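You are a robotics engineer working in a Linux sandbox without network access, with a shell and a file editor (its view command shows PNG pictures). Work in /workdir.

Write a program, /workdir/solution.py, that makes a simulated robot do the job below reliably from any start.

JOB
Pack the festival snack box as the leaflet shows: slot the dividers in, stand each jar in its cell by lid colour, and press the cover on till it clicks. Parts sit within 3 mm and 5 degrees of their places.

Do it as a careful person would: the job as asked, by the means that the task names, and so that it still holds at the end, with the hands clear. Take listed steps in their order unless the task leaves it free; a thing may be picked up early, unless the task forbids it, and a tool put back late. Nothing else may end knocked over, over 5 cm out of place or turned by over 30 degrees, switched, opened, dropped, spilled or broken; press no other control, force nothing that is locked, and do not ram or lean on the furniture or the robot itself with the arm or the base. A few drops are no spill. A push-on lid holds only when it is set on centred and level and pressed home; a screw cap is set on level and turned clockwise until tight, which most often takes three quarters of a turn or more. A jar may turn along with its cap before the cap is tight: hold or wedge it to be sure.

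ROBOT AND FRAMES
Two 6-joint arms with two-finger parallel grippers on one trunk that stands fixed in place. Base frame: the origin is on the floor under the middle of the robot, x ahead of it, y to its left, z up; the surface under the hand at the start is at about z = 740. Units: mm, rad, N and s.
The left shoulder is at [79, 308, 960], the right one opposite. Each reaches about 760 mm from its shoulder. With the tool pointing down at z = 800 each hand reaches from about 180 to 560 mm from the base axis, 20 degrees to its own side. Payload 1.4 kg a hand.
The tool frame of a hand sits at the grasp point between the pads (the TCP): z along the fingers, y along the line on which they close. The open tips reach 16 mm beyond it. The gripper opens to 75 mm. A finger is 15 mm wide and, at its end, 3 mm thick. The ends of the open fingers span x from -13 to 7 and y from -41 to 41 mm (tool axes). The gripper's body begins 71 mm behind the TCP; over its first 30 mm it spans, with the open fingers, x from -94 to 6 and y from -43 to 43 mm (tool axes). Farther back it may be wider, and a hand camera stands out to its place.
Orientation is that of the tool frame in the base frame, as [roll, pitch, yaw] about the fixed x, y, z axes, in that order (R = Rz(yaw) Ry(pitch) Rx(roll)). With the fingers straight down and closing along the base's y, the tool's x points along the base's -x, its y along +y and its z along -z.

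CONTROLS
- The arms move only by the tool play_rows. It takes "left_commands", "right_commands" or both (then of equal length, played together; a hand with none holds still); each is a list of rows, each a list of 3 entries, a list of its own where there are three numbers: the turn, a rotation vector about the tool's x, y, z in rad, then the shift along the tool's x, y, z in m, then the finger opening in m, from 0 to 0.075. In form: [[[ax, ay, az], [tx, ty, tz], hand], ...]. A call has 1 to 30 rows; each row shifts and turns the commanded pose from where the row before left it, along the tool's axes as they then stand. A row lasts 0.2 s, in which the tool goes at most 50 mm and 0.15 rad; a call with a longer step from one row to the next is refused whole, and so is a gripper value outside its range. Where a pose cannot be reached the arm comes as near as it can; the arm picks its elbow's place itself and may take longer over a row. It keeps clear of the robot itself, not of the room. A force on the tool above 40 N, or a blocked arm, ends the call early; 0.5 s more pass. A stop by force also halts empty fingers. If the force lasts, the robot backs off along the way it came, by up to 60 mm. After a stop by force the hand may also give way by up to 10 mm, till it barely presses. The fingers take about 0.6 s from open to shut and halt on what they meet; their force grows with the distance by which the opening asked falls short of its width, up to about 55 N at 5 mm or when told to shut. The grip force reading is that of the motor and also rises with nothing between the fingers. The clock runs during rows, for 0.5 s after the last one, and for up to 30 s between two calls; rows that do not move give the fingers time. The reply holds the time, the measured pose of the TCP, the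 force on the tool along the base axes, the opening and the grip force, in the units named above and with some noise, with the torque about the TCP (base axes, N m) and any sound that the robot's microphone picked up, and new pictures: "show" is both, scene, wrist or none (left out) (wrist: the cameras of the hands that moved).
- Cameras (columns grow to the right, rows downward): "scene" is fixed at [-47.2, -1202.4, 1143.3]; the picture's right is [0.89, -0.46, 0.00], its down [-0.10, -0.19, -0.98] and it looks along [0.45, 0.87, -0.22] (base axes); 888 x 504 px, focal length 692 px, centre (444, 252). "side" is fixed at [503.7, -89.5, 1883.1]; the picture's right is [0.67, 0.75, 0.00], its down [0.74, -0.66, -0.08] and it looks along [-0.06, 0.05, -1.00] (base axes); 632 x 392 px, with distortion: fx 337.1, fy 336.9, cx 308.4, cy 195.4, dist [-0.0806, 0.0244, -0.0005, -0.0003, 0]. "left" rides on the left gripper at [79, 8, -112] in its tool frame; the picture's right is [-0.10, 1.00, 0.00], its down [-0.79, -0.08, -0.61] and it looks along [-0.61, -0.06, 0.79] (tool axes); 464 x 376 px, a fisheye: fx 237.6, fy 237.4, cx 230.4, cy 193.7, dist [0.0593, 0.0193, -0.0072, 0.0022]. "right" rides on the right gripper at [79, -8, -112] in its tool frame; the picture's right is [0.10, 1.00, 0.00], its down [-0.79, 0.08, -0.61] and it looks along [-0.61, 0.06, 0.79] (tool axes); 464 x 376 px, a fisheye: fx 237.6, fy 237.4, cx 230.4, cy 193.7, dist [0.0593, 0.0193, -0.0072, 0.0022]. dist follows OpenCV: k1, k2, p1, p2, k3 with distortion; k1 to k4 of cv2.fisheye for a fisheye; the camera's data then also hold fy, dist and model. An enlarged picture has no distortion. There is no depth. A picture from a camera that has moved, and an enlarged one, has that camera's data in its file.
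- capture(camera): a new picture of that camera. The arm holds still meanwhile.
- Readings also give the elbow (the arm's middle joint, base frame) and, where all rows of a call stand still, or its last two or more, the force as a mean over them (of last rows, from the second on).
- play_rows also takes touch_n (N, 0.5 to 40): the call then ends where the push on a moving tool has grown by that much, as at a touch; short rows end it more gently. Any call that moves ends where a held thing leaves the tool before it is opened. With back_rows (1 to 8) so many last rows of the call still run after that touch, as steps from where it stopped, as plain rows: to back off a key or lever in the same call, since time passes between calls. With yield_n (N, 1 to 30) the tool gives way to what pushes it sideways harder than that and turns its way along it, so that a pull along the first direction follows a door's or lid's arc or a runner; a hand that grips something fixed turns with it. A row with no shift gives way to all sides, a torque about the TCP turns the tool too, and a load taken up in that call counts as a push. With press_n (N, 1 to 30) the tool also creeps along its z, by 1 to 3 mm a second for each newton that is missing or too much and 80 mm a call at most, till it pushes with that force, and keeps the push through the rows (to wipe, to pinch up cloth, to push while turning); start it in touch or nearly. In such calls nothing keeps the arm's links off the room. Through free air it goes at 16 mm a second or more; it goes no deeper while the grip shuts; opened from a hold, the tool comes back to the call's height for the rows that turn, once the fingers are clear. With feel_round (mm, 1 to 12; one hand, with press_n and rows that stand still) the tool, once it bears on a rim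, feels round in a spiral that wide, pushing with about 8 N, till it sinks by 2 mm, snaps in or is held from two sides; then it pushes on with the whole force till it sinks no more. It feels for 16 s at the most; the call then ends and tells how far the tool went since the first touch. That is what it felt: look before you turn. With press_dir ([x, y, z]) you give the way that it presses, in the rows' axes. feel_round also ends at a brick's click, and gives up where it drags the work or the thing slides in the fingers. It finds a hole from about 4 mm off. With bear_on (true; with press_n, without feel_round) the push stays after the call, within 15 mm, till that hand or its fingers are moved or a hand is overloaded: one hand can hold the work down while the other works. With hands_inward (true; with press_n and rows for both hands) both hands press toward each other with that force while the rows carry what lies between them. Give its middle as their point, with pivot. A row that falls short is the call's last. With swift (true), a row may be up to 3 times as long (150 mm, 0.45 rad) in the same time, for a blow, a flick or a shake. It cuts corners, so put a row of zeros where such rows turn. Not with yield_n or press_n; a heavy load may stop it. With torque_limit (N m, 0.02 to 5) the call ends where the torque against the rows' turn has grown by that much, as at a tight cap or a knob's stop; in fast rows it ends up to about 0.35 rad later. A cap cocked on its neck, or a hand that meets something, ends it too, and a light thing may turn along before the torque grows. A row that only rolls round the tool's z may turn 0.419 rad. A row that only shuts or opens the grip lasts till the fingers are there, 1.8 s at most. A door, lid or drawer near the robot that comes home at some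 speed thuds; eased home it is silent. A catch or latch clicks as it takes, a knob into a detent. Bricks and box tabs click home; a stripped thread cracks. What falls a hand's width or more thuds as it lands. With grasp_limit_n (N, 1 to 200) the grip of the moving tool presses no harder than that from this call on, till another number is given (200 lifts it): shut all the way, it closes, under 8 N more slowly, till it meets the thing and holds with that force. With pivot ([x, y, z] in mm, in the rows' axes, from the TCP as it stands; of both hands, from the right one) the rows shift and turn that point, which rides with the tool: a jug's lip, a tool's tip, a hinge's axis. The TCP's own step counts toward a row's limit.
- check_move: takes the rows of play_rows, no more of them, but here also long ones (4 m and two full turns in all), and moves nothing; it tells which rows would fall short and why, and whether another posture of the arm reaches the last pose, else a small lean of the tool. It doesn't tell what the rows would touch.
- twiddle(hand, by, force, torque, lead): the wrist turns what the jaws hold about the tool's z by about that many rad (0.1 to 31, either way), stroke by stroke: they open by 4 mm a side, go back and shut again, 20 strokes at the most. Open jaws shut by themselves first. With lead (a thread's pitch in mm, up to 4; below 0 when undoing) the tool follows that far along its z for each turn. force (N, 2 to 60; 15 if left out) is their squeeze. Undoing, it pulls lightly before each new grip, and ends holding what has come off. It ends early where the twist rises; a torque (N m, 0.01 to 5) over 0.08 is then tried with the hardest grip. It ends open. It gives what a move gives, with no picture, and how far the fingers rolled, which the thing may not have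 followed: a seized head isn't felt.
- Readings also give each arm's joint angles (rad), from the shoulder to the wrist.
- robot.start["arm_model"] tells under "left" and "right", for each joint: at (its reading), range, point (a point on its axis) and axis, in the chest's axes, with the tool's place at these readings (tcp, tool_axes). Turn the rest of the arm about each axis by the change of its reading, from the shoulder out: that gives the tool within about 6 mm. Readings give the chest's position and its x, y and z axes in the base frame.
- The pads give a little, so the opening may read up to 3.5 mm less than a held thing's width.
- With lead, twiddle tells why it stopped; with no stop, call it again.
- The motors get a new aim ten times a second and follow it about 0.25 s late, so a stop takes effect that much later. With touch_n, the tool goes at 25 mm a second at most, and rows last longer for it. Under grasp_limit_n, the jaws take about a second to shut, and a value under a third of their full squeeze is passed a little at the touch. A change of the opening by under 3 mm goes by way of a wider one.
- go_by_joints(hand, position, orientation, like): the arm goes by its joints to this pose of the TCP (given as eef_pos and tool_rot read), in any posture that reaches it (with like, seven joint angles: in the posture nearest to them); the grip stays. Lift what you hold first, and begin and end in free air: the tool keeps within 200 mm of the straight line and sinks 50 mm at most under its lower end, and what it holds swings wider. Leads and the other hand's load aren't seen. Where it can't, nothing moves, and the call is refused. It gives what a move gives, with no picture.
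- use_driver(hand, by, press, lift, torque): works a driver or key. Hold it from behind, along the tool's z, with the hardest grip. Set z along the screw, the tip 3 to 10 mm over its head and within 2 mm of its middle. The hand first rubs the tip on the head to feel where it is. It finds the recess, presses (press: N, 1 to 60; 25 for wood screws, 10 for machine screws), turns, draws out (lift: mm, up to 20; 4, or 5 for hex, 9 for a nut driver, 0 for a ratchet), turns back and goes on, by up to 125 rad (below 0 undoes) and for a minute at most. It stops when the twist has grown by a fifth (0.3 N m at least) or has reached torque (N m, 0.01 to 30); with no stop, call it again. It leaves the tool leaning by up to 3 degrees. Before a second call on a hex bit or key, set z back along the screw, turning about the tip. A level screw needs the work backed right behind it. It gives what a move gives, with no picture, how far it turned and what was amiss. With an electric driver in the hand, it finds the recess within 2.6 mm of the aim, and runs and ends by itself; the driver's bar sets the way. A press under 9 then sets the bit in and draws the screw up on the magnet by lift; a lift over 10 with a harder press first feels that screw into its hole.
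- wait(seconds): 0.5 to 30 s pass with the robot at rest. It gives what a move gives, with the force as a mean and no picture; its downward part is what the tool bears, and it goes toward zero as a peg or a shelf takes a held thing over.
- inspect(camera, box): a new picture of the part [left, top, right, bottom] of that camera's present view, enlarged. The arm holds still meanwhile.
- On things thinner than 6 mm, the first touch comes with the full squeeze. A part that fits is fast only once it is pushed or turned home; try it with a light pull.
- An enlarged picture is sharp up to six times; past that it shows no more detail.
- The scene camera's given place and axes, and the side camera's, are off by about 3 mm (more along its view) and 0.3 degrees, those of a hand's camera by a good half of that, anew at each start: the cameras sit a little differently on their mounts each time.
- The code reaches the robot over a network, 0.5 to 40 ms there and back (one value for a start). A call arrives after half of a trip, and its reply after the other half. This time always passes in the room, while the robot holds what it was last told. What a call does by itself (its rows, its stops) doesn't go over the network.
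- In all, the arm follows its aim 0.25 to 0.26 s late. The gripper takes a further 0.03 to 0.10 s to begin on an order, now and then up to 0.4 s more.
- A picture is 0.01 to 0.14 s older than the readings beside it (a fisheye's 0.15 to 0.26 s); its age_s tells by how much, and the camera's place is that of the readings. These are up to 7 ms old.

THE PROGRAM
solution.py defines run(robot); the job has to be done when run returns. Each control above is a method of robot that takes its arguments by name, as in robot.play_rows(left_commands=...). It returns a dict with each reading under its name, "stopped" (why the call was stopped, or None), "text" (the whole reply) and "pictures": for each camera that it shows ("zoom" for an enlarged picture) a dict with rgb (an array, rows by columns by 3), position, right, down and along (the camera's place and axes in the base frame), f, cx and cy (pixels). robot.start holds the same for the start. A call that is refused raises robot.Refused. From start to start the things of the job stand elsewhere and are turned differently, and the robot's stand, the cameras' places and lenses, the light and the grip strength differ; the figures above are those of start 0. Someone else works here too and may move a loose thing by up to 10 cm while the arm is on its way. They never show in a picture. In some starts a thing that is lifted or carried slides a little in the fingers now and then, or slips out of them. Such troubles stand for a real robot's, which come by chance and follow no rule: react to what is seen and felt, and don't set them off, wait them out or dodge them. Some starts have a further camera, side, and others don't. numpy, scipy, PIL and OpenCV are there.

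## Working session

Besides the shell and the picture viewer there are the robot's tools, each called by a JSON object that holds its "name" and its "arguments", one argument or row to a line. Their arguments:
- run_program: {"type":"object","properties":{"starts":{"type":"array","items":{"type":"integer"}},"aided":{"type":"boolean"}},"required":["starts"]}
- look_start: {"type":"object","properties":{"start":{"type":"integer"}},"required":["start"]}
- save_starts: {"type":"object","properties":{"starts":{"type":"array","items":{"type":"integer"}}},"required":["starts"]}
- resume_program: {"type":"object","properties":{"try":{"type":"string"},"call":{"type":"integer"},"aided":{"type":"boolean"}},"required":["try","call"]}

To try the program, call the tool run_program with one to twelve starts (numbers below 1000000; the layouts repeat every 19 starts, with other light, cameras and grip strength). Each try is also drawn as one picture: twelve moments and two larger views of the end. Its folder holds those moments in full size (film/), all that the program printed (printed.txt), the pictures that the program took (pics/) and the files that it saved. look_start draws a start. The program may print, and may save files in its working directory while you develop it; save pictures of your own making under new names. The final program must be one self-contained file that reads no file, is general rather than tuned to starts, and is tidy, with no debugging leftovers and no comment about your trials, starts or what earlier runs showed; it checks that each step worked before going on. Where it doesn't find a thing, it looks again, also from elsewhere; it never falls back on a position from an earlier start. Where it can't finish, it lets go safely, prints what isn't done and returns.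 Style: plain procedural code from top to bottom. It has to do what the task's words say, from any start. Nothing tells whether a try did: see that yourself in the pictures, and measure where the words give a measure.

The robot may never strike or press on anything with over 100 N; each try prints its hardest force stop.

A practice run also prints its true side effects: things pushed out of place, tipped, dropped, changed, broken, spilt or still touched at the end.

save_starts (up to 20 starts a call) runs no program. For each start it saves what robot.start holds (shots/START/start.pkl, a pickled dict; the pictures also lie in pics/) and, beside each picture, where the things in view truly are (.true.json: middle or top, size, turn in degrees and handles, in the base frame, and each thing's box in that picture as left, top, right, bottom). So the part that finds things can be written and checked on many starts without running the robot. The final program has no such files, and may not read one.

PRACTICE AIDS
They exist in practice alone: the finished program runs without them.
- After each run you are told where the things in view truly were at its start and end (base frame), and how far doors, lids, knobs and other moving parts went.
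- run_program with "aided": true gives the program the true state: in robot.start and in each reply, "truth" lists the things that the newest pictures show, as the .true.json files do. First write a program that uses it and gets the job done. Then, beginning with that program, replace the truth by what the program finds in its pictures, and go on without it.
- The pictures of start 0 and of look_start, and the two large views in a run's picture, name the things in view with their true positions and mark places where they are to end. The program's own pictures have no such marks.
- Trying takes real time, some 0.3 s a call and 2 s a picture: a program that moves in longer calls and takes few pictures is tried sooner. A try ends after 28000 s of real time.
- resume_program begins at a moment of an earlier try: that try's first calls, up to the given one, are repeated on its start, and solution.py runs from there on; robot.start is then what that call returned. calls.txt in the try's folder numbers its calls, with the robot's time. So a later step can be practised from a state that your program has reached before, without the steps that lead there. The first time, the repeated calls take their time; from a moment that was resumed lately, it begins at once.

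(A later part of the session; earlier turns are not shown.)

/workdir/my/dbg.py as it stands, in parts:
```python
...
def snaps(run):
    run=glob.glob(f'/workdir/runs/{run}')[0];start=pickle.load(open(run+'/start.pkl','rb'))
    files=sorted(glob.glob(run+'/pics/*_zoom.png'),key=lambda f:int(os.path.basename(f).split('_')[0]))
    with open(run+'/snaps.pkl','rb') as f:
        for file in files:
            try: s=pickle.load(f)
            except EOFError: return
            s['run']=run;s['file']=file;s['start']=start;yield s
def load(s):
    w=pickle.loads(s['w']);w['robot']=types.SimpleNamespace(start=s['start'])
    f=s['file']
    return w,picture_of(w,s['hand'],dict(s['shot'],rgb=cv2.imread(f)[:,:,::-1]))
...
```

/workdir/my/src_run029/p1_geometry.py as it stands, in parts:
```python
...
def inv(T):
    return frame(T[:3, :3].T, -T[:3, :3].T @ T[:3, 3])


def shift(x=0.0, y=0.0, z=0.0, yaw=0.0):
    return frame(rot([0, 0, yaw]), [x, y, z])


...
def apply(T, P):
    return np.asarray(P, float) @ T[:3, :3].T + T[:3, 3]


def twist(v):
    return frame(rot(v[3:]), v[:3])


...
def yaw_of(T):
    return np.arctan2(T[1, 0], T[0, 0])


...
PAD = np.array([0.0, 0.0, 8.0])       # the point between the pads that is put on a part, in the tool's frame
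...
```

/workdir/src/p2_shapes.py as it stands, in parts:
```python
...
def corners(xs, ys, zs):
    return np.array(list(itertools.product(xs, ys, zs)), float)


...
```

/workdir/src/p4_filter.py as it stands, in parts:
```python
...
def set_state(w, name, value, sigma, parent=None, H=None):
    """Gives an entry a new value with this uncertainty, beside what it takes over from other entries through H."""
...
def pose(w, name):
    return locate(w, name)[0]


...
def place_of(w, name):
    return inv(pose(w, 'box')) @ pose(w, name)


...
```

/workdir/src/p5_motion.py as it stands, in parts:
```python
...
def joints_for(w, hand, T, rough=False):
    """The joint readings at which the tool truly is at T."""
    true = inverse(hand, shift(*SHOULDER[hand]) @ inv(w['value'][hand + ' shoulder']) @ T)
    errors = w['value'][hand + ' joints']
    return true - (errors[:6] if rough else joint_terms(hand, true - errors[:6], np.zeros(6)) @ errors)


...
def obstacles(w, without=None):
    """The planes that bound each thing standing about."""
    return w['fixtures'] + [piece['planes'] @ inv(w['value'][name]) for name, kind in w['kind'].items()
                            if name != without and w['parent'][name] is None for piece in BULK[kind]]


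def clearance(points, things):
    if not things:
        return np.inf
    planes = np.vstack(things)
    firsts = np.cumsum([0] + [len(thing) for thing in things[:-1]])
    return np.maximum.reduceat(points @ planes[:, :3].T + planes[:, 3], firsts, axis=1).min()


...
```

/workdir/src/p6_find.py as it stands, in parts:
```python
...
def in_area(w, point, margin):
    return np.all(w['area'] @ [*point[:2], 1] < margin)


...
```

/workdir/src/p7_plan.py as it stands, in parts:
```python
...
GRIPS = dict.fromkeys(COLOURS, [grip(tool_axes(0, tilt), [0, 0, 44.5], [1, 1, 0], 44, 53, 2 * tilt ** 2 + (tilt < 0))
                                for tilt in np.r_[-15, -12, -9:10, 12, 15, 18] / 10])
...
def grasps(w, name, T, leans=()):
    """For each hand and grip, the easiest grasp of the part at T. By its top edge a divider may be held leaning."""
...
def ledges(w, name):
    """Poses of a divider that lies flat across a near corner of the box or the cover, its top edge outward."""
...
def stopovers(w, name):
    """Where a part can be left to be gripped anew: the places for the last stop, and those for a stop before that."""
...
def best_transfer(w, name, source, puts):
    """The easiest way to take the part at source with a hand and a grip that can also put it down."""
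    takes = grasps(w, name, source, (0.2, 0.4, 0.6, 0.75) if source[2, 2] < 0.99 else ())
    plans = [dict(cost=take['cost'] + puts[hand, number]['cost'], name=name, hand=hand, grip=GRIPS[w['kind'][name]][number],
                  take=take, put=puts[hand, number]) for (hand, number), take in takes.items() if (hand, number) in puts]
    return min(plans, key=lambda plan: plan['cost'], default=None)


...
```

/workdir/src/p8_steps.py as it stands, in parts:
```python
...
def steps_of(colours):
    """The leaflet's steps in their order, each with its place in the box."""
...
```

```bash
cd /workdir && cp solution.py my/solution_run032.py && cp -r src my/src_run032 && ls runs/032_start95 runs/032_start95/film && cat my/acc.py my/x11.py my/x10.py my/dev.py
```

```text
runs/032_start95:
calls.txt
film
film.png
pics
printed.txt
solution.py

runs/032_start95/film:
00_0s.png
01_32s.png
02_87s.png
03_132s.png
04_180s.png
05_268s.png
06_343s.png
07_482s.png
08_600s.png
09_748s.png
10_1033s.png
11_1112s.png
exec(open('/workdir/my/dbg.py').read())
E=[];TR=[];W=[]
for d in sorted(sum([glob.glob(f'runs/{r}_start*') for r in sys.argv[1:]],[])):
    S=list(snaps(d[5:]));tr0=S[0]['start']['truth'];o=np.array(min(t['centre'] for t in tr0 if 'long' in t['name']))+[175,0,-14] if any('long' in t['name'] for t in tr0) else None
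    n=[int(l.split()[0]) for l in open(d+'/trace.txt') if ' CHECK ' in l]
    if not n: continue
    n=n[-1];w=pickle.loads([s for s in S if s['n']>n][0]['w']) if any(s['n']>n for s in S) else None
    if w is None: continue
    tr={tuple(t['centre']):t for s in [s for s in S if s['n']<=n][-2:] for t in s['truth'] if 'centre' in t}
    div=[np.array(c)[:2] for c,t in tr.items() if 'divider' in t['name']]
    if len(div)!=5: print(d,'div',len(div));continue
    b=np.mean(div,0)
    for name,st in w['packed'].items():
        if st['kind'] in COLOURS:
            c=[np.array(c)[:2]-b-st['place'][:2,3] for c,t in tr.items() if 'jar' in t['name']];c=min(c,key=length)
            if length(c)<8: E.append((place_of(w,name)-st['place'])[:2,3]-c);TR.append(c)
E=np.array(E);TR=np.array(TR);print(len(E),'est err mean',E.mean(0),'sd',E.std(0),'max',np.sort(length(E,1))[-5:],'| true mean',TR.mean(0),'sd',TR.std(0),'max',np.sort(length(TR,1))[-8:])
# random injected drops near the top of the lift
_pack0,_travel0=pack,travel
_T['most']=14
def pack(w,step):
    i=_T['step']=_T.get('step',-1)+1
    if i>_LAST: raise SystemExit('dev stop')
    if 'plan' not in _T:
        r=np.random.default_rng(int(abs(w['robot'].start['left_eef_pos'][0]*10)+abs(w['robot'].start['right_eef_pos'][1]*1000)))
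        _T['plan']={int(r.choice(g)):round(float(r.uniform(0,_FAR)),2) for g in _GROUPS};_tr('DROP PLAN',_T['plan'])
    _T['frac']=_T['plan'].get(i)
    return _pack0(w,step)
def travel(w,hand,goal):
    if w['arm'][hand]['holds'] and _T.get('frac') is not None: _drop_on_next_travel(w,hand,goal,_T.pop('frac'))
    return _travel0(w,hand,goal)
# injected drops in the real flow: _PLAN maps the step number to the share of the way at which the part is let fall
_pack0,_travel0=pack,travel
def pack(w,step):
    i=_T['step']=_T.get('step',-1)+1
    if i>_LAST: raise SystemExit('dev stop')
    if 'plan' not in _T: _T['plan']=_PLANS[int(abs(w['robot'].start['left_eef_pos'][0]*10))%len(_PLANS)];_tr('DROP PLAN',_T['plan'])
    _T['frac']=_T['plan'].get(i)
    return _pack0(w,step)
def travel(w,hand,goal):
    if w['arm'][hand]['holds'] and _T.get('frac') is not None: _drop_on_next_travel(w,hand,goal,_T.pop('frac'))
    return _travel0(w,hand,goal)


# ======== development only: tracing
import os,pickle,time,inspect as _insp,traceback
np.set_printoptions(precision=1,suppress=True,linewidth=250)
_T=dict(n=0,f=None,truth=None,t0=time.time(),reply={},clock=0)
def _tr(*a):
    if _T['f'] is None: _T['f']=open('trace.txt','w')
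    print(_T['n'],*a,file=_T['f'],flush=True)
def _v(T): d=untwist(T);return f"{d[:3]}{np.degrees(d[3:])}"
class _Robot:
    def __init__(s,r): s.r=r;s.start=r.start;s.Refused=r.Refused
    def __getattr__(s,k):
        def f(**kw):
            _T['n']+=1
            if k=='play_rows' and _T.get('open_at') is not None:
                rows=[v for x,v in kw.items() if x.endswith('_commands')][0];n=_T.pop('open_at')
                if n>=len(rows): _T['open_at']=n-len(rows)
                else:
                    n=min(n,24);z=[0,0,0];rows[n:]=[[a,t,_T['open_to']/1000] for a,t,g in (rows[n:]+[[z,z,0]]*3)[:3]]+[[z,z,0.0]]*3;_tr('DROPPING in row',n);_T['cut']=1
            try: r=getattr(s.r,k)(**kw)
            except s.Refused as e: _tr('REFUSED',k,e);raise
            if _T.pop('cut',None): r['stopped']='dev drop'
            _T['reply']=r;_T['clock']=r.get('clock',_T['clock'])
            if r.get('stopped'): _tr('STOP',r['stopped'])
            if r.get('heard'): _tr('HEARD',r['heard'])
            for l in r['text'].splitlines():
                if 'out of reach' in l: _tr('NOTE',l)
            return r
        return f
def _wrap(name,after=None,before=None):
    f=globals()[name]
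    def g(*a,**k):
        b=before(*a,**k) if before else None
        r=f(*a,**k)
        if after: after(r,b,*a,**k)
        return r
    globals()[name]=g
def _snap(w): return pickle.dumps({k:v for k,v in w.items() if k!='robot'})
def _after_look(pic,b,w,hand,*a,**k):
    r=_T['reply'];shot={k:v for k,v in r['pictures']['zoom'].items() if k!='rgb'}
    with open('snaps.pkl','ab') as f: pickle.dump(dict(n=_T['n'],w=b,hand=hand,shot=shot,truth=r.get('truth')),f)
    s=' '.join(f"{n.replace(' ','')}{'' if ok else '!'}:{f['share']:.2f}/{f['marks']}"+(f"/z{length(f['z']):.0f}" if length(f['z'])>3 else '') for n,ok,f,d in pic.get('fits',[]) if f['marks']>=10 and (not ok or length(f['z'])>3 or n in('box',_T.get('name'))))
    n=_T.get('name')
    if n in w['kind']:
        T=pose(w,n);k=w['kind'][n];c=apply(place_of(w,n),[0,0,26 if k in COLOURS else 14])
        s+=f" | at {c} tilt{np.degrees(T[2,:2])}"
        if _T.get('goal') is not None and length((T-_T['goal'])[:2,3])<20: s+=f" off{(place_of(w,n)-_T['place'])[:3,3]}"
        tr=[t for t in r.get('truth') or [] if 'centre' in t]
        if tr:
            t=min(tr,key=lambda t:length(t['centre']-_T['origin']-c))['centre']-_T['origin']
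            if length(t-c)<20 and k!='cover': s+=f" E{c-t}"
        if w['parent'][n]: s+=f" pad{apply(inv(w['value'][n]),PAD)}"
    _tr('look',hand[0],s)
_wrap('look',_after_look,lambda w,*a,**k:_snap(w))
def _after_follow(r,b,w,hand,path,*a,**k):
    T=pose(w,hand);goal=_T['leg'];_tr('move',hand[0],len(path),goal[:3,3].round(),'err',(T-goal)[:3,3],np.degrees(rotvec(T[:3,:3]@goal[:3,:3].T)),'F',w['arm'][hand]['force'].round(),'w',w['arm'][hand]['width'])
_wrap('follow',_after_follow)
_wrap('leg',lambda r,b,w,hand,start,goal,*a,**k:_T.update(leg=goal))
def _after_play(r,b,w,hand,aims):
    a=w['arm'][hand]
    with open('plays.pkl','ab') as f: pickle.dump(dict(n=_T['n'],hand=hand,q0=b,aims=np.array(aims),q=a['q'],lead=a['lead'],kind=w['kind'].get(a['holds']),weight=a['weight'],force=a['force'],ok=r,by=[f.function for f in _insp.stack(0)[2:9] if f.function!='g']),f)
_wrap('play',_after_play,lambda w,hand,aims:w['arm'][hand]['q'])
_wrap('forget',lambda r,b,w,name,*a:_tr('FORGET',name,w['lost_at'][name]))
_wrap('discover_fallen',lambda r,b,w,pics,name:_tr('FALLEN',name,name in w['kind'] and _v(place_of(w,name)),[(round(float(t[1]),2),int(t[2]),(inv(pose(w,'box'))@t[3])[:3,3].round().tolist()) for t in sorted(w.pop('tried'),key=lambda t:-t[0])[:2]],round(time.time()-b)),lambda *a:time.time())
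_wrap('read_leaflet',lambda r,b,w:_tr('LEAFLET',r and ''.join(c[0] for c in r)))
_wrap('settle',lambda r,b,w,hand,goal,pts,within:_T['n']>b[0] and _tr('settle',hand[0],r,_T['n']-b[0],np.array(b[1]),np.array(misfit(pose(w,hand),goal,pts))),lambda w,hand,goal,pts,within:(_T['n'],misfit(pose(w,hand),goal,pts)))
_wrap('ease_in',lambda r,b,w,hand,goal:_tr('eased',np.array(misfit(pose(w,hand)@w['value'][w['arm'][hand]['holds']],goal@w['value'][w['arm'][hand]['holds']],FEET[w['kind'][w['arm'][hand]['holds']]])),'J3',round(np.degrees(w['arm'][hand]['q'][2]))))
_wrap('push',lambda r,b,w,hand,forces,*a,**k:_tr('push',max(forces),'d',(pose(w,hand)-b[1])[:3,3],'F',w['arm'][hand]['force']),lambda w,hand,*a,**k:(w['arm'][hand]['q'],pose(w,hand)))
_wrap('set_gap',lambda r,b,w,hand,gap:_tr('gap',gap,w['arm'][hand]['width'],_T['reply'].get(hand+'_grasp_force'),'moved',(pose(w,hand)-b)[:3,3]),lambda w,hand,gap:pose(w,hand))
_wrap('discover',lambda r,b,w,pic,*a:len(b[0])<len(w['wanted']) and _tr('discover',[(n,pose(w,n)[:2,3].round().tolist()) for n in w['kind'] if n not in b[0]],'rejected',[(n,round(float(f['share']),2),f['count']) for n,ok,f,d in pic.get('fits',[])[b[1]:] if not ok and f['share']>.45],round(time.time()-b[2],1)),lambda w,pic,*a:(set(w['kind']),len(pic.get('fits',[])),time.time()))
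def _after_transfer(r,b,w,plan):
    n=plan['name'];_tr('PUT',n,r,'off',n in w['kind'] and (round(off_by(w,n,plan['put']['place']),1),(place_of(w,n)-plan['put']['place'])[:3,3]))
    _T['fails']=_T.get('fails',0)+(not r and plan['put']['last'])
    if _T['fails']>_T.get('most',7): raise SystemExit('dev abort')
_wrap('transfer',_after_transfer)
_wrap('press',lambda r,b,w,hand,force,**k:_tr('press',force,'d',(pose(w,hand)-b)[:3,3],'F',w['arm'][hand]['force']),lambda w,hand,*a,**k:pose(w,hand))
_wrap('plan_transfer',lambda r,b,w,names,place:(r is None or time.time()-b>4) and _tr('PLAN',names,r and r['cost'],round(time.time()-b,1)),lambda *a:time.time())
_wrap('check_jars',lambda r,b,w:_tr('CHECK',{n:(round(float(off_by(w,n,s['place'])),1) if n in w['kind'] else None,) +(() if n in w['packed'] else ('OUT',)) for n,s in b.items()}),lambda w:dict(w['packed']))
def _before_take(w,plan):
    name,hand,tool=plan['name'],plan['hand'],plan['take']['tool']
    _T['name']=name;_tr('== TAKE',name,hand,tool[:3,3].round(),'cost',round(plan['cost'],1),'lean',plan['take']['lean'],plan['put']['lean'],*([] if plan['put']['last'] else ['STOPOVER',_v(plan['put']['place'])]),'tilt',round(np.degrees(np.arcsin(-tool[2,0]))),'heading',round(np.degrees(np.arctan2(-tool[0,1],tool[1,1]))),'t',_T['clock'])
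_wrap('take',lambda r,*a:r is True or _tr('TAKE ->',r),_before_take)
def _before_pack(w,step): kind,place=step['kind'],step['place'];_T['goal']=pose(w,'box')@place;_T['place']=place;_T['w']=w;_tr('==== PACK',kind,place[:2,3],'box',pose(w,'box')[:2,3],round(np.degrees(yaw_of(pose(w,'box'))),2))
_wrap('pack',lambda r,*a:r or _tr('PACK FAILED'),_before_pack)
_run=run
def run(robot):
    pickle.dump(robot.start,open('start.pkl','wb'))
    tr=[t['centre'] for t in robot.start.get('truth') or [] if 'long' in str(t.get('name',t))]
    _T['origin']=np.array(min(tr))+[175,0,-14] if tr else np.zeros(3)
    try: _run(_Robot(robot))
    except Exception: _tr('CRASH',traceback.format_exc());print(traceback.format_exc()[-500:])
    finally: _tr('END real',round(time.time()-_T['t0']),'cpu',round(time.process_time()))
def _resume(robot,run,n):
    """the world as it was at the look with call number n (before that look was taken in)"""
    with open(f'/workdir/runs/{run}/snaps.pkl','rb') as f:
        while True:
            s=pickle.load(f)
            if s['n']==n: break
    w=pickle.loads(s['w']);w['robot']=robot;robot.start=pickle.load(open(f'/workdir/runs/{run}/start.pkl','rb'))
    pickle.dump(robot.start,open('start.pkl','wb'));_T['n']=n
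    for k,v in new_world(robot).items(): w.setdefault(k,v)
    return w

def _drop_on_next_travel(w,hand,goal,frac):
    here=pose(w,hand);h=travel_height(w,hand,here,goal);a,b=raised(here,h),raised(goal,h)
    _T['open_at']=len(leg(w,hand,here,a,35))+int(frac*len(leg(w,hand,a,b,42,False)))-1;_T['open_to']=w['arm'][hand]['grip']['width']+7
_wrap('slide',None,lambda w,plan:_tr('== SLIDE',plan['name'],plan['hand'],plan['way']))
```

View /workdir/runs/032_start100/film.png

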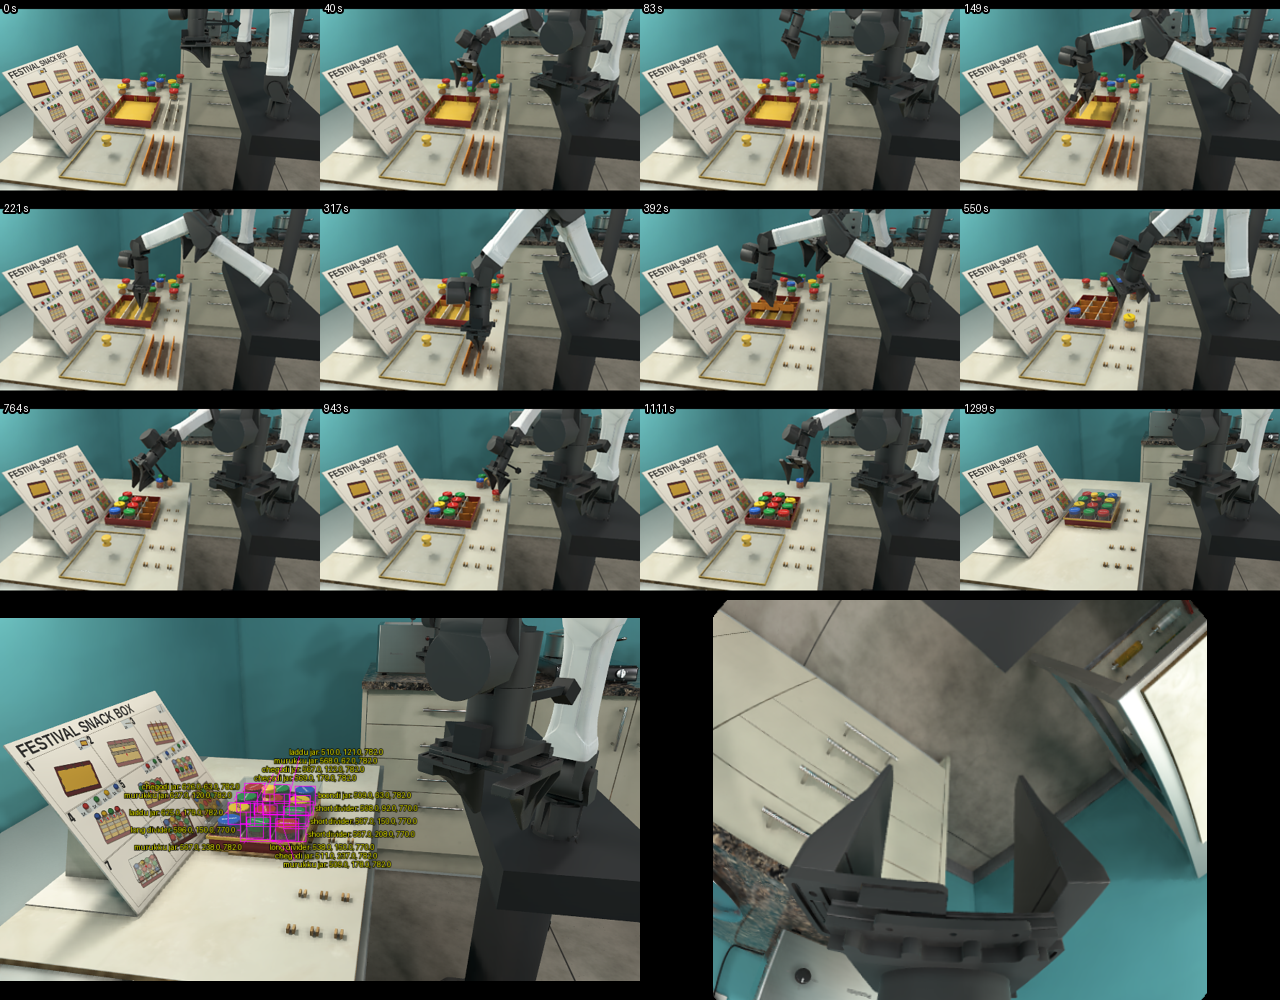

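```bash
cd /workdir && python my/acc.py 030; cat my/sum.sh my/show.py my/dbg.py; grep -nE "==|PUT|FALLEN|FORGET|DROP|PLAN|FAILED|STOP|HEARD|TAKE|gap" runs/031_start76/trace.txt | sed -n 1,200p | cut -c1-220 | tail -50
```

```text
132 est err mean [-0.28  0.06] sd [0.39 0.45] max [1.22 1.25 1.39 1.39 1.54] | true mean [0.24 0.14] sd [0.76 0.77] max [2.   2.   2.01 2.06 2.24 2.24 2.24 2.24]
#!/bin/sh
for d in /workdir/runs/$1_start*; do echo "## $(basename $d) eased=$(grep -c eased $d/trace.txt) takes=$(grep -c '== TAKE' $d/trace.txt) stopovers=$(grep -c STOPOVER $d/trace.txt) $(grep -E 'HEARD|^[0-9]+ press|END' $d/trace.txt | cut -d' ' -f2,3,4 | sed 's/ d//' | tr '\n' ';')"
grep -E "TAKE ->|FAILED|STOP [^d]|FALLEN|CRASH|REFUSED|NOTE|DROP PLAN|SLIDE|DROPPING" $d/trace.txt | cut -c1-${2:-140}; grep "PUT" $d/trace.txt | sed -E 's/np.float64//; s/array//' | awk '{v=$7; gsub(/[(),]/,"",v); if ($3=="cover") print}' | cut -c1-100; done
exec(open('/workdir/my/dbg.py').read())
run=sys.argv[1];ns=list(map(int,sys.argv[2].split(',')));sc=float(sys.argv[3]) if len(sys.argv)>3 else 1;ims=[]
for s in snaps(run):
    if s['n'] in ns:
        w,pic=load(s)
        if len(sys.argv)<5: measure_all(w,pic)
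        ims.append(draw(pic,str(s['n']),sc))
mont(ims,min(len(ims),int(4.1/sc)))
import sys,pickle,time,glob,types,copy,os,json
for _f in sorted(glob.glob('/workdir/src/p*.py')): exec(compile(open(_f).read(),_f,'exec'))
np.set_printoptions(precision=2,suppress=True,linewidth=180)
def draw(pic,txt='',sc=1):
    im=np.ascontiguousarray(pic['rgb'][:,:,::-1].astype(np.uint8))
    if sc!=1: im=cv2.resize(im,None,fx=sc,fy=sc,interpolation=cv2.INTER_CUBIC)
    for name,seen,f,d in pic.get('fits',[]):
        if d is None: continue
        for p,g in zip(*d[:2]): cv2.circle(im,tuple(np.rint(((p+.5)*sc-.5)*16).astype(int)),14,((255,255,0) if seen else (0,0,0)) if g else (255,0,255),-1,cv2.LINE_AA,4)
    cv2.putText(im,txt,(3,im.shape[0]-8),0,.5,(255,255,255),1)
    return im
def mont(ims,cols=4,out='/workdir/my/a.png',sc=1):
    ims=list(ims);h=max(i.shape[0] for i in ims);W=max(i.shape[1] for i in ims)
    ims=[np.pad(i,((0,h-i.shape[0]),(0,W-i.shape[1]),(0,0))) for i in ims]
    while len(ims)%cols: ims.append(ims[0]*0)
    M=np.vstack([np.hstack(ims[i:i+cols]) for i in range(0,len(ims),cols)])
    cv2.imwrite(out,cv2.resize(M,None,fx=sc,fy=sc,interpolation=cv2.INTER_AREA))
KIND={'long divider':'long','short divider':'short','boondi jar':'blue','laddu jar':'yellow','murukku jar':'green','chegodi jar':'red'}
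def snaps(run):
    run=glob.glob(f'/workdir/runs/{run}')[0];start=pickle.load(open(run+'/start.pkl','rb'))
    files=sorted(glob.glob(run+'/pics/*_zoom.png'),key=lambda f:int(os.path.basename(f).split('_')[0]))
    with open(run+'/snaps.pkl','rb') as f:
        for file in files:
            try: s=pickle.load(f)
            except EOFError: return
            s['run']=run;s['file']=file;s['start']=start;yield s
def load(s):
    w=pickle.loads(s['w']);w['robot']=types.SimpleNamespace(start=s['start'])
    f=s['file']
    return w,picture_of(w,s['hand'],dict(s['shot'],rgb=cv2.imread(f)[:,:,::-1]))
def pk(f):
    out=[]
    with open(f,'rb') as h:
        while True:
            try: out.append(pickle.load(h))
            except EOFError: return out
def drops(run):
    S={s['n']:s for s in snaps(run)}
    for d in pk(f'/workdir/runs/{run}/drops.pkl'):
        d['snaps']=[S[n] for n in d['ns']];d['run']=run
        if not d['ns']: print('no view',run,d['name']);continue
        tr0=d['snaps'][0]['start']['truth'];d['origin']=np.array(min(t['centre'] for t in tr0 if 'long' in t['name']))+[175,0,-14]
        old=[t['centre'] for n,s in S.items() if n<d['ns'][0] for t in s['truth'] if 'centre' in t]+[t['centre'] for t in tr0 if 'centre' in t]
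        new=[t for s in d['snaps'] for t in s['truth'] if KIND.get(t['name'])==d['kind'] and min(length(np.array(old)-t['centre'],1))>2.5]
        d['true']=new[-1] if new else None
        yield d
64:52 ==== PACK long [-29.   0.] box [562.4  -2.8] -0.3
65:52 == TAKE long 0 right [388. -25. 780.] cost 2.1 lean 0 0 tilt 29 heading 90 t 149.2
71:59 gap 0.0 2.1 54.9 moved [-0.5 -0.1 -0.2]
72:60 DROPPING in row 6
73:60 STOP dev drop
74:62 FORGET long 0 [387.9  -1.4 752. ]
84:68 FALLEN long 0 [-164.     5.3    0.3][-51.3  51.1 -79.4] [(0.8, 360, [-164.0, 5.0, 0.0]), (0.78, 351, [-164.0, 5.0, 0.0])] 166
85:68 PLAN ['long 0'] 34.869321726888984 9.6
86:68 == TAKE long 0 left [409.  77. 776.] cost 34.9 lean 0 0 STOPOVER [-64.  377.5  38.5][  25.1 -113.5 -113.5] tilt 0 heading -90 t 187.4
93:76 gap 0.0 0.0 34.4 moved [-6.   2.5 -4.6]
94:77 gap 41 41.0 0.0 moved [ 8.8 -0.5  4.9]
96:78 TAKE -> False
97:78 PUT long 0 False off (inf, array([-102. , -373. ,  -36.5]))
98:78 PLAN ['long 0'] 34.74478064750807 6.2
99:78 == TAKE long 0 left [406.  77. 776.] cost 34.7 lean 0 0 STOPOVER [-64.  377.7  38.5][  25.1 -113.5 -113.5] tilt 0 heading -90 t 242.7
102:80 TAKE -> False
103:80 FORGET long 0 [396.5   2.6 752. ]
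104:80 PUT long 0 False off False
114:86 FALLEN long 0 [-163.1    6.2    1.3][51.6 47.8 76.4] [(0.8, 354, [-163.0, 6.0, 1.0]), (0.79, 353, [-163.0, 6.0, 1.0])] 34
115:86 == TAKE long 0 left [414.  75. 777.] cost 36.5 lean 0 0 STOPOVER [-64.  377.9  38.5][  25.1 -113.5 -113.5] tilt -16 heading -94 t 260.2
121:92 gap 0.0 26.7 55.2 moved [-2.2 -1.  -2.8]
129:100 gap 41 40.7 0.0 moved [-0.9  0.  -1.2]
131:101 PUT long 0 False off (np.float64(1.4), array([0.8, 1.6, 0. ]))
132:101 == TAKE long 0 left [475. 379. 803.] cost 29.0 lean 0.75 0.06 tilt 12 heading 25 t 320.9
137:106 gap 0.0 2.0 55.7 moved [ 0.9 -3.3  4.9]
183:154 gap 20 19.9 0.0 moved [ 0.4 -0.1 -0.2]
187:157 PUT long 0 True off (np.float64(0.2), array([ 0.2, -0.1, -0. ]))
188:157 ==== PACK short [  0. -58.] box [562.4  -2.8] -0.3
189:157 == TAKE short 2 left [450. 273. 779.] cost 3.3 lean 0 0 tilt 40 heading 89 t 445.6
197:166 gap 0.0 2.1 55.0 moved [1.  0.6 0.5]
230:200 gap 20 20.2 0.0 moved [-0.2 -0.6  0.2]
234:203 PUT short 2 True off (np.float64(0.8), array([-0.1,  0.1,  0.4]))
235:203 ==== PACK short [0. 0.] box [562.4  -2.8] -0.3
236:203 == TAKE short 3 left [415. 274. 779.] cost 2.2 lean 0 0 tilt 34 heading 90 t 551.1
242:210 gap 0.0 2.1 55.3 moved [ 0.3  0.1 -0.1]
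243:211 DROPPING in row 6
244:211 STOP dev drop
245:213 FORGET short 3 [415.4 278.2 752. ]
255:219 FALLEN short 3 [-141.6  279.3    4.1][-55.8  56.  -77. ] [(0.8, 197, [-142.0, 279.0, 4.0]), (0.66, 217, [-141.0, 279.0, 2.0])] 19
256:219 == TAKE short 4 left [379. 275. 779.] cost 2.2 lean 0 0 tilt 34 heading 90 t 588.8
262:226 gap 0.0 2.1 55.3 moved [ 0.  -0.2  0.1]
275:238 gap 20 20.2 0.0 moved [ 0.  -0.   0.1]
279:241 PUT short 4 True off (np.float64(0.9), array([0. , 0.1, 0.5]))
280:241 ==== PACK short [ 0. 58.] box [562.4  -2.8] -0.3
281:241 PLAN ['short 3'] None 2.3
282:241 PLAN ['short 3'] None 2.5
283:241 PLAN ['short 3'] None 2.7
284:241 PLAN ['short 3'] None 1.9
285:241 PLAN ['short 3'] None 2.8
286:241 PACK FAILED
```

```bash
cd /workdir && python my/show.py 031_start76 215,217,219,221 1 ; grep -nE "look" runs/031_start76/trace.txt | awk -F'[: ]' '$2>=213 && $2<=226' | cut -c1-100; cat my/rec.py; grep -E "==|PUT|FALLEN|FORGET|DROP|PLAN|FAILED|STOP|HEARD|TAKE|gap" runs/031_start92/trace.txt | cut -c1-220 | tail -30;  grep -E "==|PUT|FALLEN|FORGET|DROP|PLAN|FAILED|STOP|HEARD|TAKE|gap" runs/031_start91/trace.txt | cut -c1-220 | grep -E "green|FALLEN|FAILED"
```

```text
248:215 look l box:0.74/58
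251:217 look l box:0.72/75
254:219 look l box:0.77/167
258:222 look l short4:0.69/99 | at [-184.4  280.9   14. ] tilt[0. 0.] E[0.6 0.9 0. ]
261:225 look l short4:0.82/135 | at [-184.4  280.9   14. ] tilt[0. 0.] E[0.6 0.9 0. ]
import sys;_a=sys.argv[1:];__name__='x'
exec(open('/workdir/my/plantest.py').read())
R=np.radians
CASES={'C':[(i,(-114,y,1.5),a,90) for i,y in ((0,-4),(1,14),(1,-15)) for a in (90,-90)],'L':[(0,(-114,-4,1.5),-90,90),(0,(-114,-4,1.5),90,90),(0,(-153,5,7),-90,68),(0,(-153,5,7),90,68),(0,(-153,5,7),90,112),(1,(-177,-5,10.5),-77,90),(1,(-116,14,1.5),90,90),(1,(-155,0,10.5),90,90),(0,(-105,0,14),90,50),(0,(-105,0,14),-90,50),(0,(-60,0,34.5),80,90),(0,(-40,0,5.5),90,90),(1,(-171,0,23),90,0),(1,(-200,0,1.5),90,90)],
'S':[(2,(-165,279,10.5),-90,88),(2,(-63,199,38.5),40,90),(2,(-164,281,7),90,66),(2,(-164,281,7),-90,66),(3,(-106,232,13),-92,33),(3,(-106,232,13),92,33),(4,(-2,8,33.5),-23,90),(4,(-120,180,1.5),60,90)],
'J':[(5,(-55,-164,22),158,90),(6,(34,-375,22),132,90),(7,(-150,-50,22),20,90),(7,(-150,-50,22),110,90),(8,(-40,20,54),110,90),(8,(-40,20,54),0,90),(8,(-58,29,38),0,35),(8,(-58,29,38),90,35),(8,(-58,29,38),-90,35),(8,(-29,0,58),0,0)]}
for s in map(int,_a[1:]):
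  for key in _a[0]:
    for i,c,yaw,roll in CASES[key]:
        w=true_world(s);t0=time.time();S=steps_of(COL)
        for st in S[:i+1]:
            names=sorted([n for n in w['kind'] if w['kind'][n]==st['kind'] and n not in w['packed']],key=lambda n:-pose(w,n)[0,3])
            if st is not S[i] and names: w['value'][names[0]]=pose(w,'box')@st['place'];w['packed'][names[0]]=st
        n=names[0];w['value'][n]=pose(w,'box')@shift(*c,R(yaw))@rolled(R(roll))@shift(z=-26 if key=='J' else -14)
        o=''
        for s2 in S[i:]:
            if s2['kind']!=st['kind'] or n in w['packed']: continue
            names=[m for m in names if m not in w['packed']];on=[m for m in names if over_box(w,pose(w,m)[:3,3])]
            t,m=sim(w,on or names,s2['place'],True);o+=t if m in (n,None) else ' .'
            if m is None: break
            w['packed'][m]=s2
        print(s,st['kind'],c,yaw,roll,round(time.time()-t0),'s',o.replace('. ',' ').replace('  ',' '),flush=True)
37 ==== PACK long [29.  0.] box [573.   93.4] -0.79
37 == TAKE long 0 left [399. 121. 779.] cost 9.2 lean 0 0.12 tilt 34 heading -91 t 120.2
44 gap 0.0 2.0 59.0 moved [ 0.  -0.5  0.1]
45 DROPPING in row 9
45 STOP dev drop
45 HEARD thud
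47 FORGET long 0 [400.8  95.9 752. ]
53 FALLEN long 0 [-166.2   -2.     1.7][-57.3  57.6 -75.8] [(0.93, 220, [-166.0, -2.0, 2.0]), (0.92, 218, [-166.0, -2.0, 1.0])] 132
53 PLAN ['long 1', 'long 0'] 13.688317944262362 4.3
53 == TAKE long 1 left [437. 120. 779.] cost 13.7 lean 0 0.12 tilt 34 heading -91 t 158.4
59 gap 0.0 2.0 59.3 moved [ 1.9 -0.5  3.7]
65 gap 20 20.0 0.1 moved [-0.   0.2 -0.2]
68 PUT long 1 True off (np.float64(0.2), array([-0. ,  0.1, -0.1]))
68 ==== PACK long [-29.   0.] box [573.   93.4] -0.79
68 PLAN ['long 0'] 30.334944585305276 8.9
68 == TAKE long 0 left [418. 167. 775.] cost 30.3 lean 0 0 STOPOVER [-64.2 377.8  38.5][  25.  -113.5 -113.5] tilt 0 heading -91 t 223.5
75 gap 0.0 0.0 39.0 moved [-9.9  3.1 -7.2]
76 gap 41 40.5 0.2 moved [16.5 -2.2  7.5]
77 TAKE -> False
77 PUT long 0 False off (inf, array([-101.8, -379.9,  -38.7]))
77 PLAN ['long 0'] 30.34584712800158 7.2
77 == TAKE long 0 left [418. 167. 775.] cost 30.3 lean 0 0 STOPOVER [-64.6 377.5  38.5][  25.  -113.5 -113.5] tilt 0 heading -91 t 247.3
79 TAKE -> False
79 FORGET long 0 [406.9  93.6 752. ]
79 PUT long 0 False off False
85 FALLEN long 0 [-107.4   -3.8    1.4][ 53.3 -52.9 -78.1] [(0.99, 427, [-107.0, -4.0, 1.0]), (0.99, 426, [-107.0, -4.0, 1.0])] 32
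85 PLAN ['long 0'] None 2.8
85 PLAN ['long 0'] None 2.8
85 PLAN ['long 0'] None 2.6
85 PACK FAILED
70 FALLEN long 1 [-132.2   -2.2    9.6][ -0.1   0.3 -89.9] [(0.93, 506, [-132.0, -2.0, 10.0]), (0.92, 503, [-132.0, -2.0, 10.0])] 159
151 FALLEN short 3 [-185.1  280.1    0. ][ -0.    0.  -90.1] [(0.93, 408, [-185.0, 280.0, -0.0]), (0.93, 408, [-185.0, 280.0, -0.0])] 24
219 ==== PACK green [ 58. -29.] box [573.   51.7] 0.14
219 == TAKE green 12 right [ 645. -352.  802.] cost 3.1 lean 0 0 tilt 46 heading 30 t 596.4
235 PUT green 12 True off (np.float64(0.7), array([-0.1, -0.7,  0. ]))
247 ==== PACK green [ 0. 87.] box [573.   51.7] 0.14
247 == TAKE green 7 left [ 426. -194.  803.] cost 2.2 lean 0 0 tilt 40 heading -60 t 660.2
263 PUT green 7 True off (np.float64(1.0), array([ 0.9, -0.6,  0. ]))
299 ==== PACK green [  0. -87.] box [573.   51.7] 0.14
299 == TAKE green 14 right [ 514. -125.  803.] cost 1.7 lean 0 0 tilt 34 heading 30 t 776.6
307 FORGET green 14 [ 518.7 -122.8  752. ]
313 FALLEN green 14 [ -22.1 -173.4   16.8][ 52.   93.3 114.5] [(0.95, 35, [-22.0, -173.0, 17.0]), (0.94, 33, [-25.0, -175.0, 25.0])] 7
313 == TAKE green 9 right [ 515. -348.  804.] cost 1.8 lean 0 0 tilt 29 heading 0 t 804.1
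334 PUT green 9 True off (np.float64(1.6), array([-1. , -1.3,  0. ]))
347 ==== PACK green [-58.  29.] box [573.   51.7] 0.14
347 PLAN ['green 14'] None 16.6
347 PACK FAILED
```

View /workdir/my/a.png

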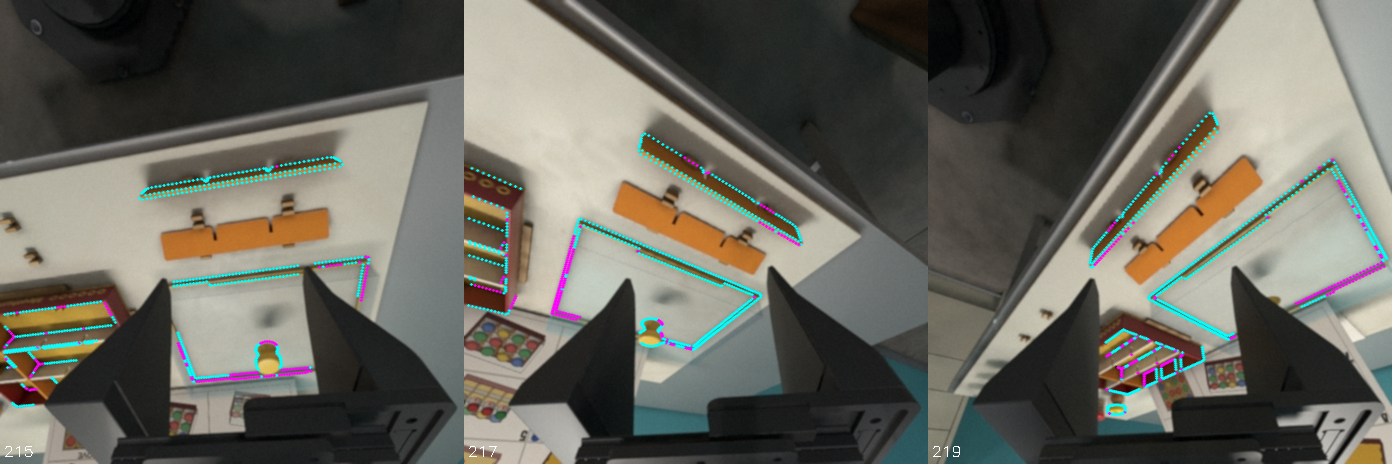

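```bash
cd /workdir && cat my/plantest.py && cat > my/n1.py <<'E'
exec(open('/workdir/my/dbg.py').read())
COL='blue yellow green red green red red green red green yellow blue'.split()
S=steps_of(COL)
s=list(snaps('031_start76'))[-1];w,pic=load(s)
n='short 3';T=pose(w,n);print(place_of(w,n))
g=grasps(w,n,T,(0.2,0.4,0.6,0.75))
for k,v in sorted(g.items(),key=lambda kv:kv[1]['cost'])[:12]: print(k,round(v['cost'],1),v['lean'],apply(GRIPS['short'][k[1]]['tool'],PAD),GRIPS['short'][k[1]]['closing'])
L=ledges(w,n);print(len(L))
puts={k:dict(v) for k,v in grasps(w,n,pose(w,'box')@S[4]['place'],np.arange(1,6)*.03).items()};print({k:round(v['cost'],1) for k,v in puts.items()})
for T in L:
    o=best_transfer(w,n,T,puts);gg=grasps(w,n,T)
    print((inv(pose(w,'box'))@T)[:3,3],np.degrees(yaw_of(T)).round(),o and round(o['cost'],1),len(gg),len(set(gg)&set(g)))
E
python my/n1.py
```

```text
exec(open('/workdir/my/dbg.py').read())
COL='blue yellow green red green red red green red green yellow blue'.split()
def true_world(s):
    start=pickle.load(open(f'shots/{s}/start.pkl','rb'))
    w=new_world(types.SimpleNamespace(start=start));tr={}
    for f in glob.glob(f'shots/{s}/**/*.true.json',recursive=True):
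        J=json.load(open(f));J=J if isinstance(J,list) else J['things']
        for t in J:
            if t['name'] in KIND: tr[tuple(t['centre'])]=t
    X0=min(k[0] for k,t in tr.items() if t['name']=='long divider')+175;Y0=[k[1] for k,t in tr.items() if t['name']=='long divider'][0]
    for n,k,T in [('box','box',shift(X0,Y0,BOARD)),('cover 1','cover',shift(X0+13,Y0+290,BOARD))]+[(f"{KIND[t['name']]} {i}",KIND[t['name']],shift(c[0],c[1],BOARD,np.pi/2)) for i,(c,t) in enumerate(tr.items())]:
        set_state(w,n,T,[0]*6);w['kind'][n]=k
    note_fixtures(w)
    return w
def descr(w,h,T):
    return f"h{np.degrees(np.arctan2(-T[0,1],T[1,1])):.0f}/t{np.degrees(np.arcsin(-T[2,0])):.0f}/l{np.degrees(np.arcsin(T[2,1])):.0f}/e{np.degrees(joints_for(w,h,T)[2]):.0f}"
def sim(w,names,place,long=False):
    out=''
    for _ in range(5):
        p=plan_transfer(w,names,place)
        if p is None and w['kind'][names[0]] in HALF_LENGTH and (p:=plan_slide(w,names,place)):
            w['value'][p['name']]=shift(*p['way'])@w['value'][p['name']];out+=f" slide {p['hand'][0]}{p['way'].round()}";continue
        if p is None: return out+'-NONE',None
        out+=f" {p['hand'][0]}{p['cost']:.1f}"+(f"[{descr(w,p['hand'],p['take']['tool'])} {descr(w,p['hand'],p['put']['tool'])} x{apply(p['grip']['tool'],PAD)[0]:.0f} to{p['put']['place'][:3,3].round()}]" if long else '')
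        w['value'][p['name']]=pose(w,'box')@p['put']['place']
        if p['put']['last']: return out,p['name']
    return out+'-LOOP',None
if __name__=='__main__':
  for s in map(int,sys.argv[1:]):
    w=true_world(s);t0=time.time();out=[]
    for st in steps_of(COL):
        names=[n for n in w['kind'] if w['kind'][n]==st['kind'] and n not in w['packed']]
        if not names: continue
        o,n=sim(w,names,st['place']);out.append(st['kind'][:2]+o)
        if n: w['packed'][n]=st
    print(s,pose(w,'box')[:2,3],round(time.time()-t0),'|'.join(out))
[[  -0.      0.39    0.92 -140.65]
 [  -1.     -0.     -0.    279.44]
 [  -0.     -0.92    0.39    2.05]
 [   0.      0.      0.      1.  ]]
('left', 35) 3.5 0 [52.  0. 14.] [0 0 1]
('left', 37) 3.7 0 [66.  0. 14.] [0 0 1]
('left', 39) 4.4 0 [78.  0. 14.] [0 0 1]
('left', 89) 5.5 0 [12.  0. 14.] [0 0 1]
('right', 91) 5.6 0 [52.  0. 14.] [0 0 1]
('right', 93) 6.2 0 [66.  0. 14.] [0 0 1]
('right', 95) 6.9 0 [78.  0. 14.] [0 0 1]
10
{('left', 3): np.float64(6.6), ('left', 5): np.float64(1.0), ('left', 6): np.float64(6.8), ('left', 7): np.float64(1.0), ('left', 8): np.float64(0.5), ('left', 9): np.float64(1.1), ('left', 10): np.float64(0.6), ('left', 11): np.float64(1.3), ('left', 12): np.float64(0.8), ('left', 13): np.float64(1.6), ('left', 14): np.float64(4.1), ('left', 19): np.float64(10.9), ('left', 21): np.float64(4.5), ('left', 22): np.float64(8.8), ('left', 23): np.float64(4.0), ('left', 24): np.float64(3.5), ('left', 25): np.float64(4.1), ('left', 26): np.float64(3.6), ('left', 27): np.float64(4.3), ('left', 28): np.float64(4.7), ('left', 29): np.float64(6.1), ('right', 7): np.float64(20.0), ('right', 9): np.float64(6.7), ('right', 10): np.float64(21.5), ('right', 11): np.float64(2.0), ('right', 12): np.float64(6.3), ('right',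 13): np.float64(1.7), ('right', 14): np.float64(1.7), ('right', 15): np.float64(2.0), ('right', 25): np.float64(11.5), ('right', 27): np.float64(4.9), ('right', 28): np.float64(21.8), ('right', 29): np.float64(4.7), ('right', 30): np.float64(7.6), ('right', 31): np.float64(5.0)}
[-52.72 195.66  38.5 ] -46.0 27.1 13 0
[-44.79 184.21  38.5 ] -66.0 None 0 0
[-64.1 203.7  38.5] -25.0 25.6 9 0
[-53.14 202.38  38.5 ] -66.0 None 6 0
[-46.   195.18  38.5 ] -25.0 25.2 7 0
[-51.89 385.69  38.5 ] -136.0 None 15 0
[-63.34 377.76  38.5 ] -156.0 25.0 9 0
[-43.86 397.07  38.5 ] -115.0 None 7 0
[-45.17 386.11  38.5 ] -156.0 25.0 8 0
[-52.37 378.97  38.5 ] -115.0 None 9 0
```

```bash
cd /workdir && cat > my/n2.py <<'E'
exec(open('/workdir/my/dbg.py').read())
COL='blue yellow green red green red red green red green yellow blue'.split()
S=steps_of(COL)
def descr(w,h,T):
    return f"h{np.degrees(np.arctan2(-T[0,1],T[1,1])):.0f}/t{np.degrees(np.arcsin(-T[2,0])):.0f}/l{np.degrees(np.arcsin(T[2,1])):.0f}/q{np.degrees(joints_for(w,h,T)).round()}"
s=list(snaps('031_start91'))[-1];w,pic=load(s)
n='green 14';T=pose(w,n);print(place_of(w,n))
print({k:place_of(w,k)[:2,3].round() for k in w['kind'] if k not in w['packed']})
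g=grasps(w,n,T,(0.2,0.4,0.6,0.75))
for k,v in sorted(g.items(),key=lambda kv:kv[1]['cost'])[:12]: print(k,round(v['cost'],1),descr(w,k[0],v['tool']))
st=list(stopovers(w,n));print([(inv(pose(w,'box'))@T)[:2,3].round().tolist() for T in st[0]])
s=list(snaps('031_start92'))[-1];w,pic=load(s)
n='long 0';set_state(w,n,pose(w,'box')@twist(np.r_[-107.4,-3.8,1.4,np.radians([53.3,-52.9,-78.1])]),[0]*6);w['kind'][n]='long';T=pose(w,n);print(place_of(w,n))
g=grasps(w,n,T,(0.2,0.4,0.6,0.75))
for k,v in sorted(g.items(),key=lambda kv:kv[1]['cost'])[:12]: print(k,round(v['cost'],1),v['lean'],descr(w,k[0],v['tool']))
for d,turn in itertools.product((45,65,100,140),(0,np.pi)):
    T,end,things=pose(w,n)@shift(yaw=turn),115.5,obstacles(w,n)
    lane = apply(T, corners(end + np.arange(4, d + 8, 2), (0,), (5, 14, 23)))
    print(d,turn,clearance(lane,things),in_area(w,lane[-1],25),[(k,descr(w,k[0],v['tool'])) for k,v in grasps(w,n,T@shift(d-5),(0.2,0.4,0.6,0.75)).items()][:3])
E
python my/n2.py; python my/show.py 031_start91 309,311,313 1 raw; cp my/a.png my/b.png; python my/show.py 031_start92 74,79,83,85 1; python -c "
import cv2,numpy as np
a,b=cv2.imread('/workdir/my/a.png'),cv2.imread('/workdir/my/b.png');W=max(a.shape[1],b.shape[1]);cv2.imwrite('/workdir/my/a.png',np.vstack([np.pad(i,((0,0),(0,W-i.shape[1]),(0,0))) for i in (b,a)]))"
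```

```text
[[  -0.66    0.14    0.74  -24.02]
 [   0.71   -0.18    0.68 -172.94]
 [   0.23    0.97    0.02   19.88]
 [   0.      0.      0.      1.  ]]
{'box': array([0., 0.]), 'yellow 15': array([  35., -175.]), 'blue 5': array([ -28., -333.]), 'red 13': array([-57.,  88.]), 'cover 17': array([ 13., 290.]), 'green 14': array([ -24., -173.])}
[[-160.0, -100.0], [-160.0, -180.0], [-160.0, 100.0], [-80.0, -180.0], [-160.0, -260.0], [-160.0, 180.0], [-80.0, -260.0], [-20.0, -220.0], [-160.0, -340.0], [20.0, -280.0], [-100.0, -380.0], [80.0, -240.0]]
[[   0.      0.37   -0.93 -107.4 ]
 [  -1.     -0.     -0.     -3.8 ]
 [  -0.      0.93    0.37    1.4 ]
 [   0.      0.      0.      1.  ]]
45 0 -4.929087379654902 True []
45 3.141592653589793 21.457118141003832 True []
65 0 -5.3396230552492625 True []
65 3.141592653589793 10.154987979962868 True []
100 0 -5.3396230552492625 True []
100 3.141592653589793 0.019610529160274837 True []
140 0 -5.3396230552492625 True []
140 3.141592653589793 -2.0666268374983474 True []
```

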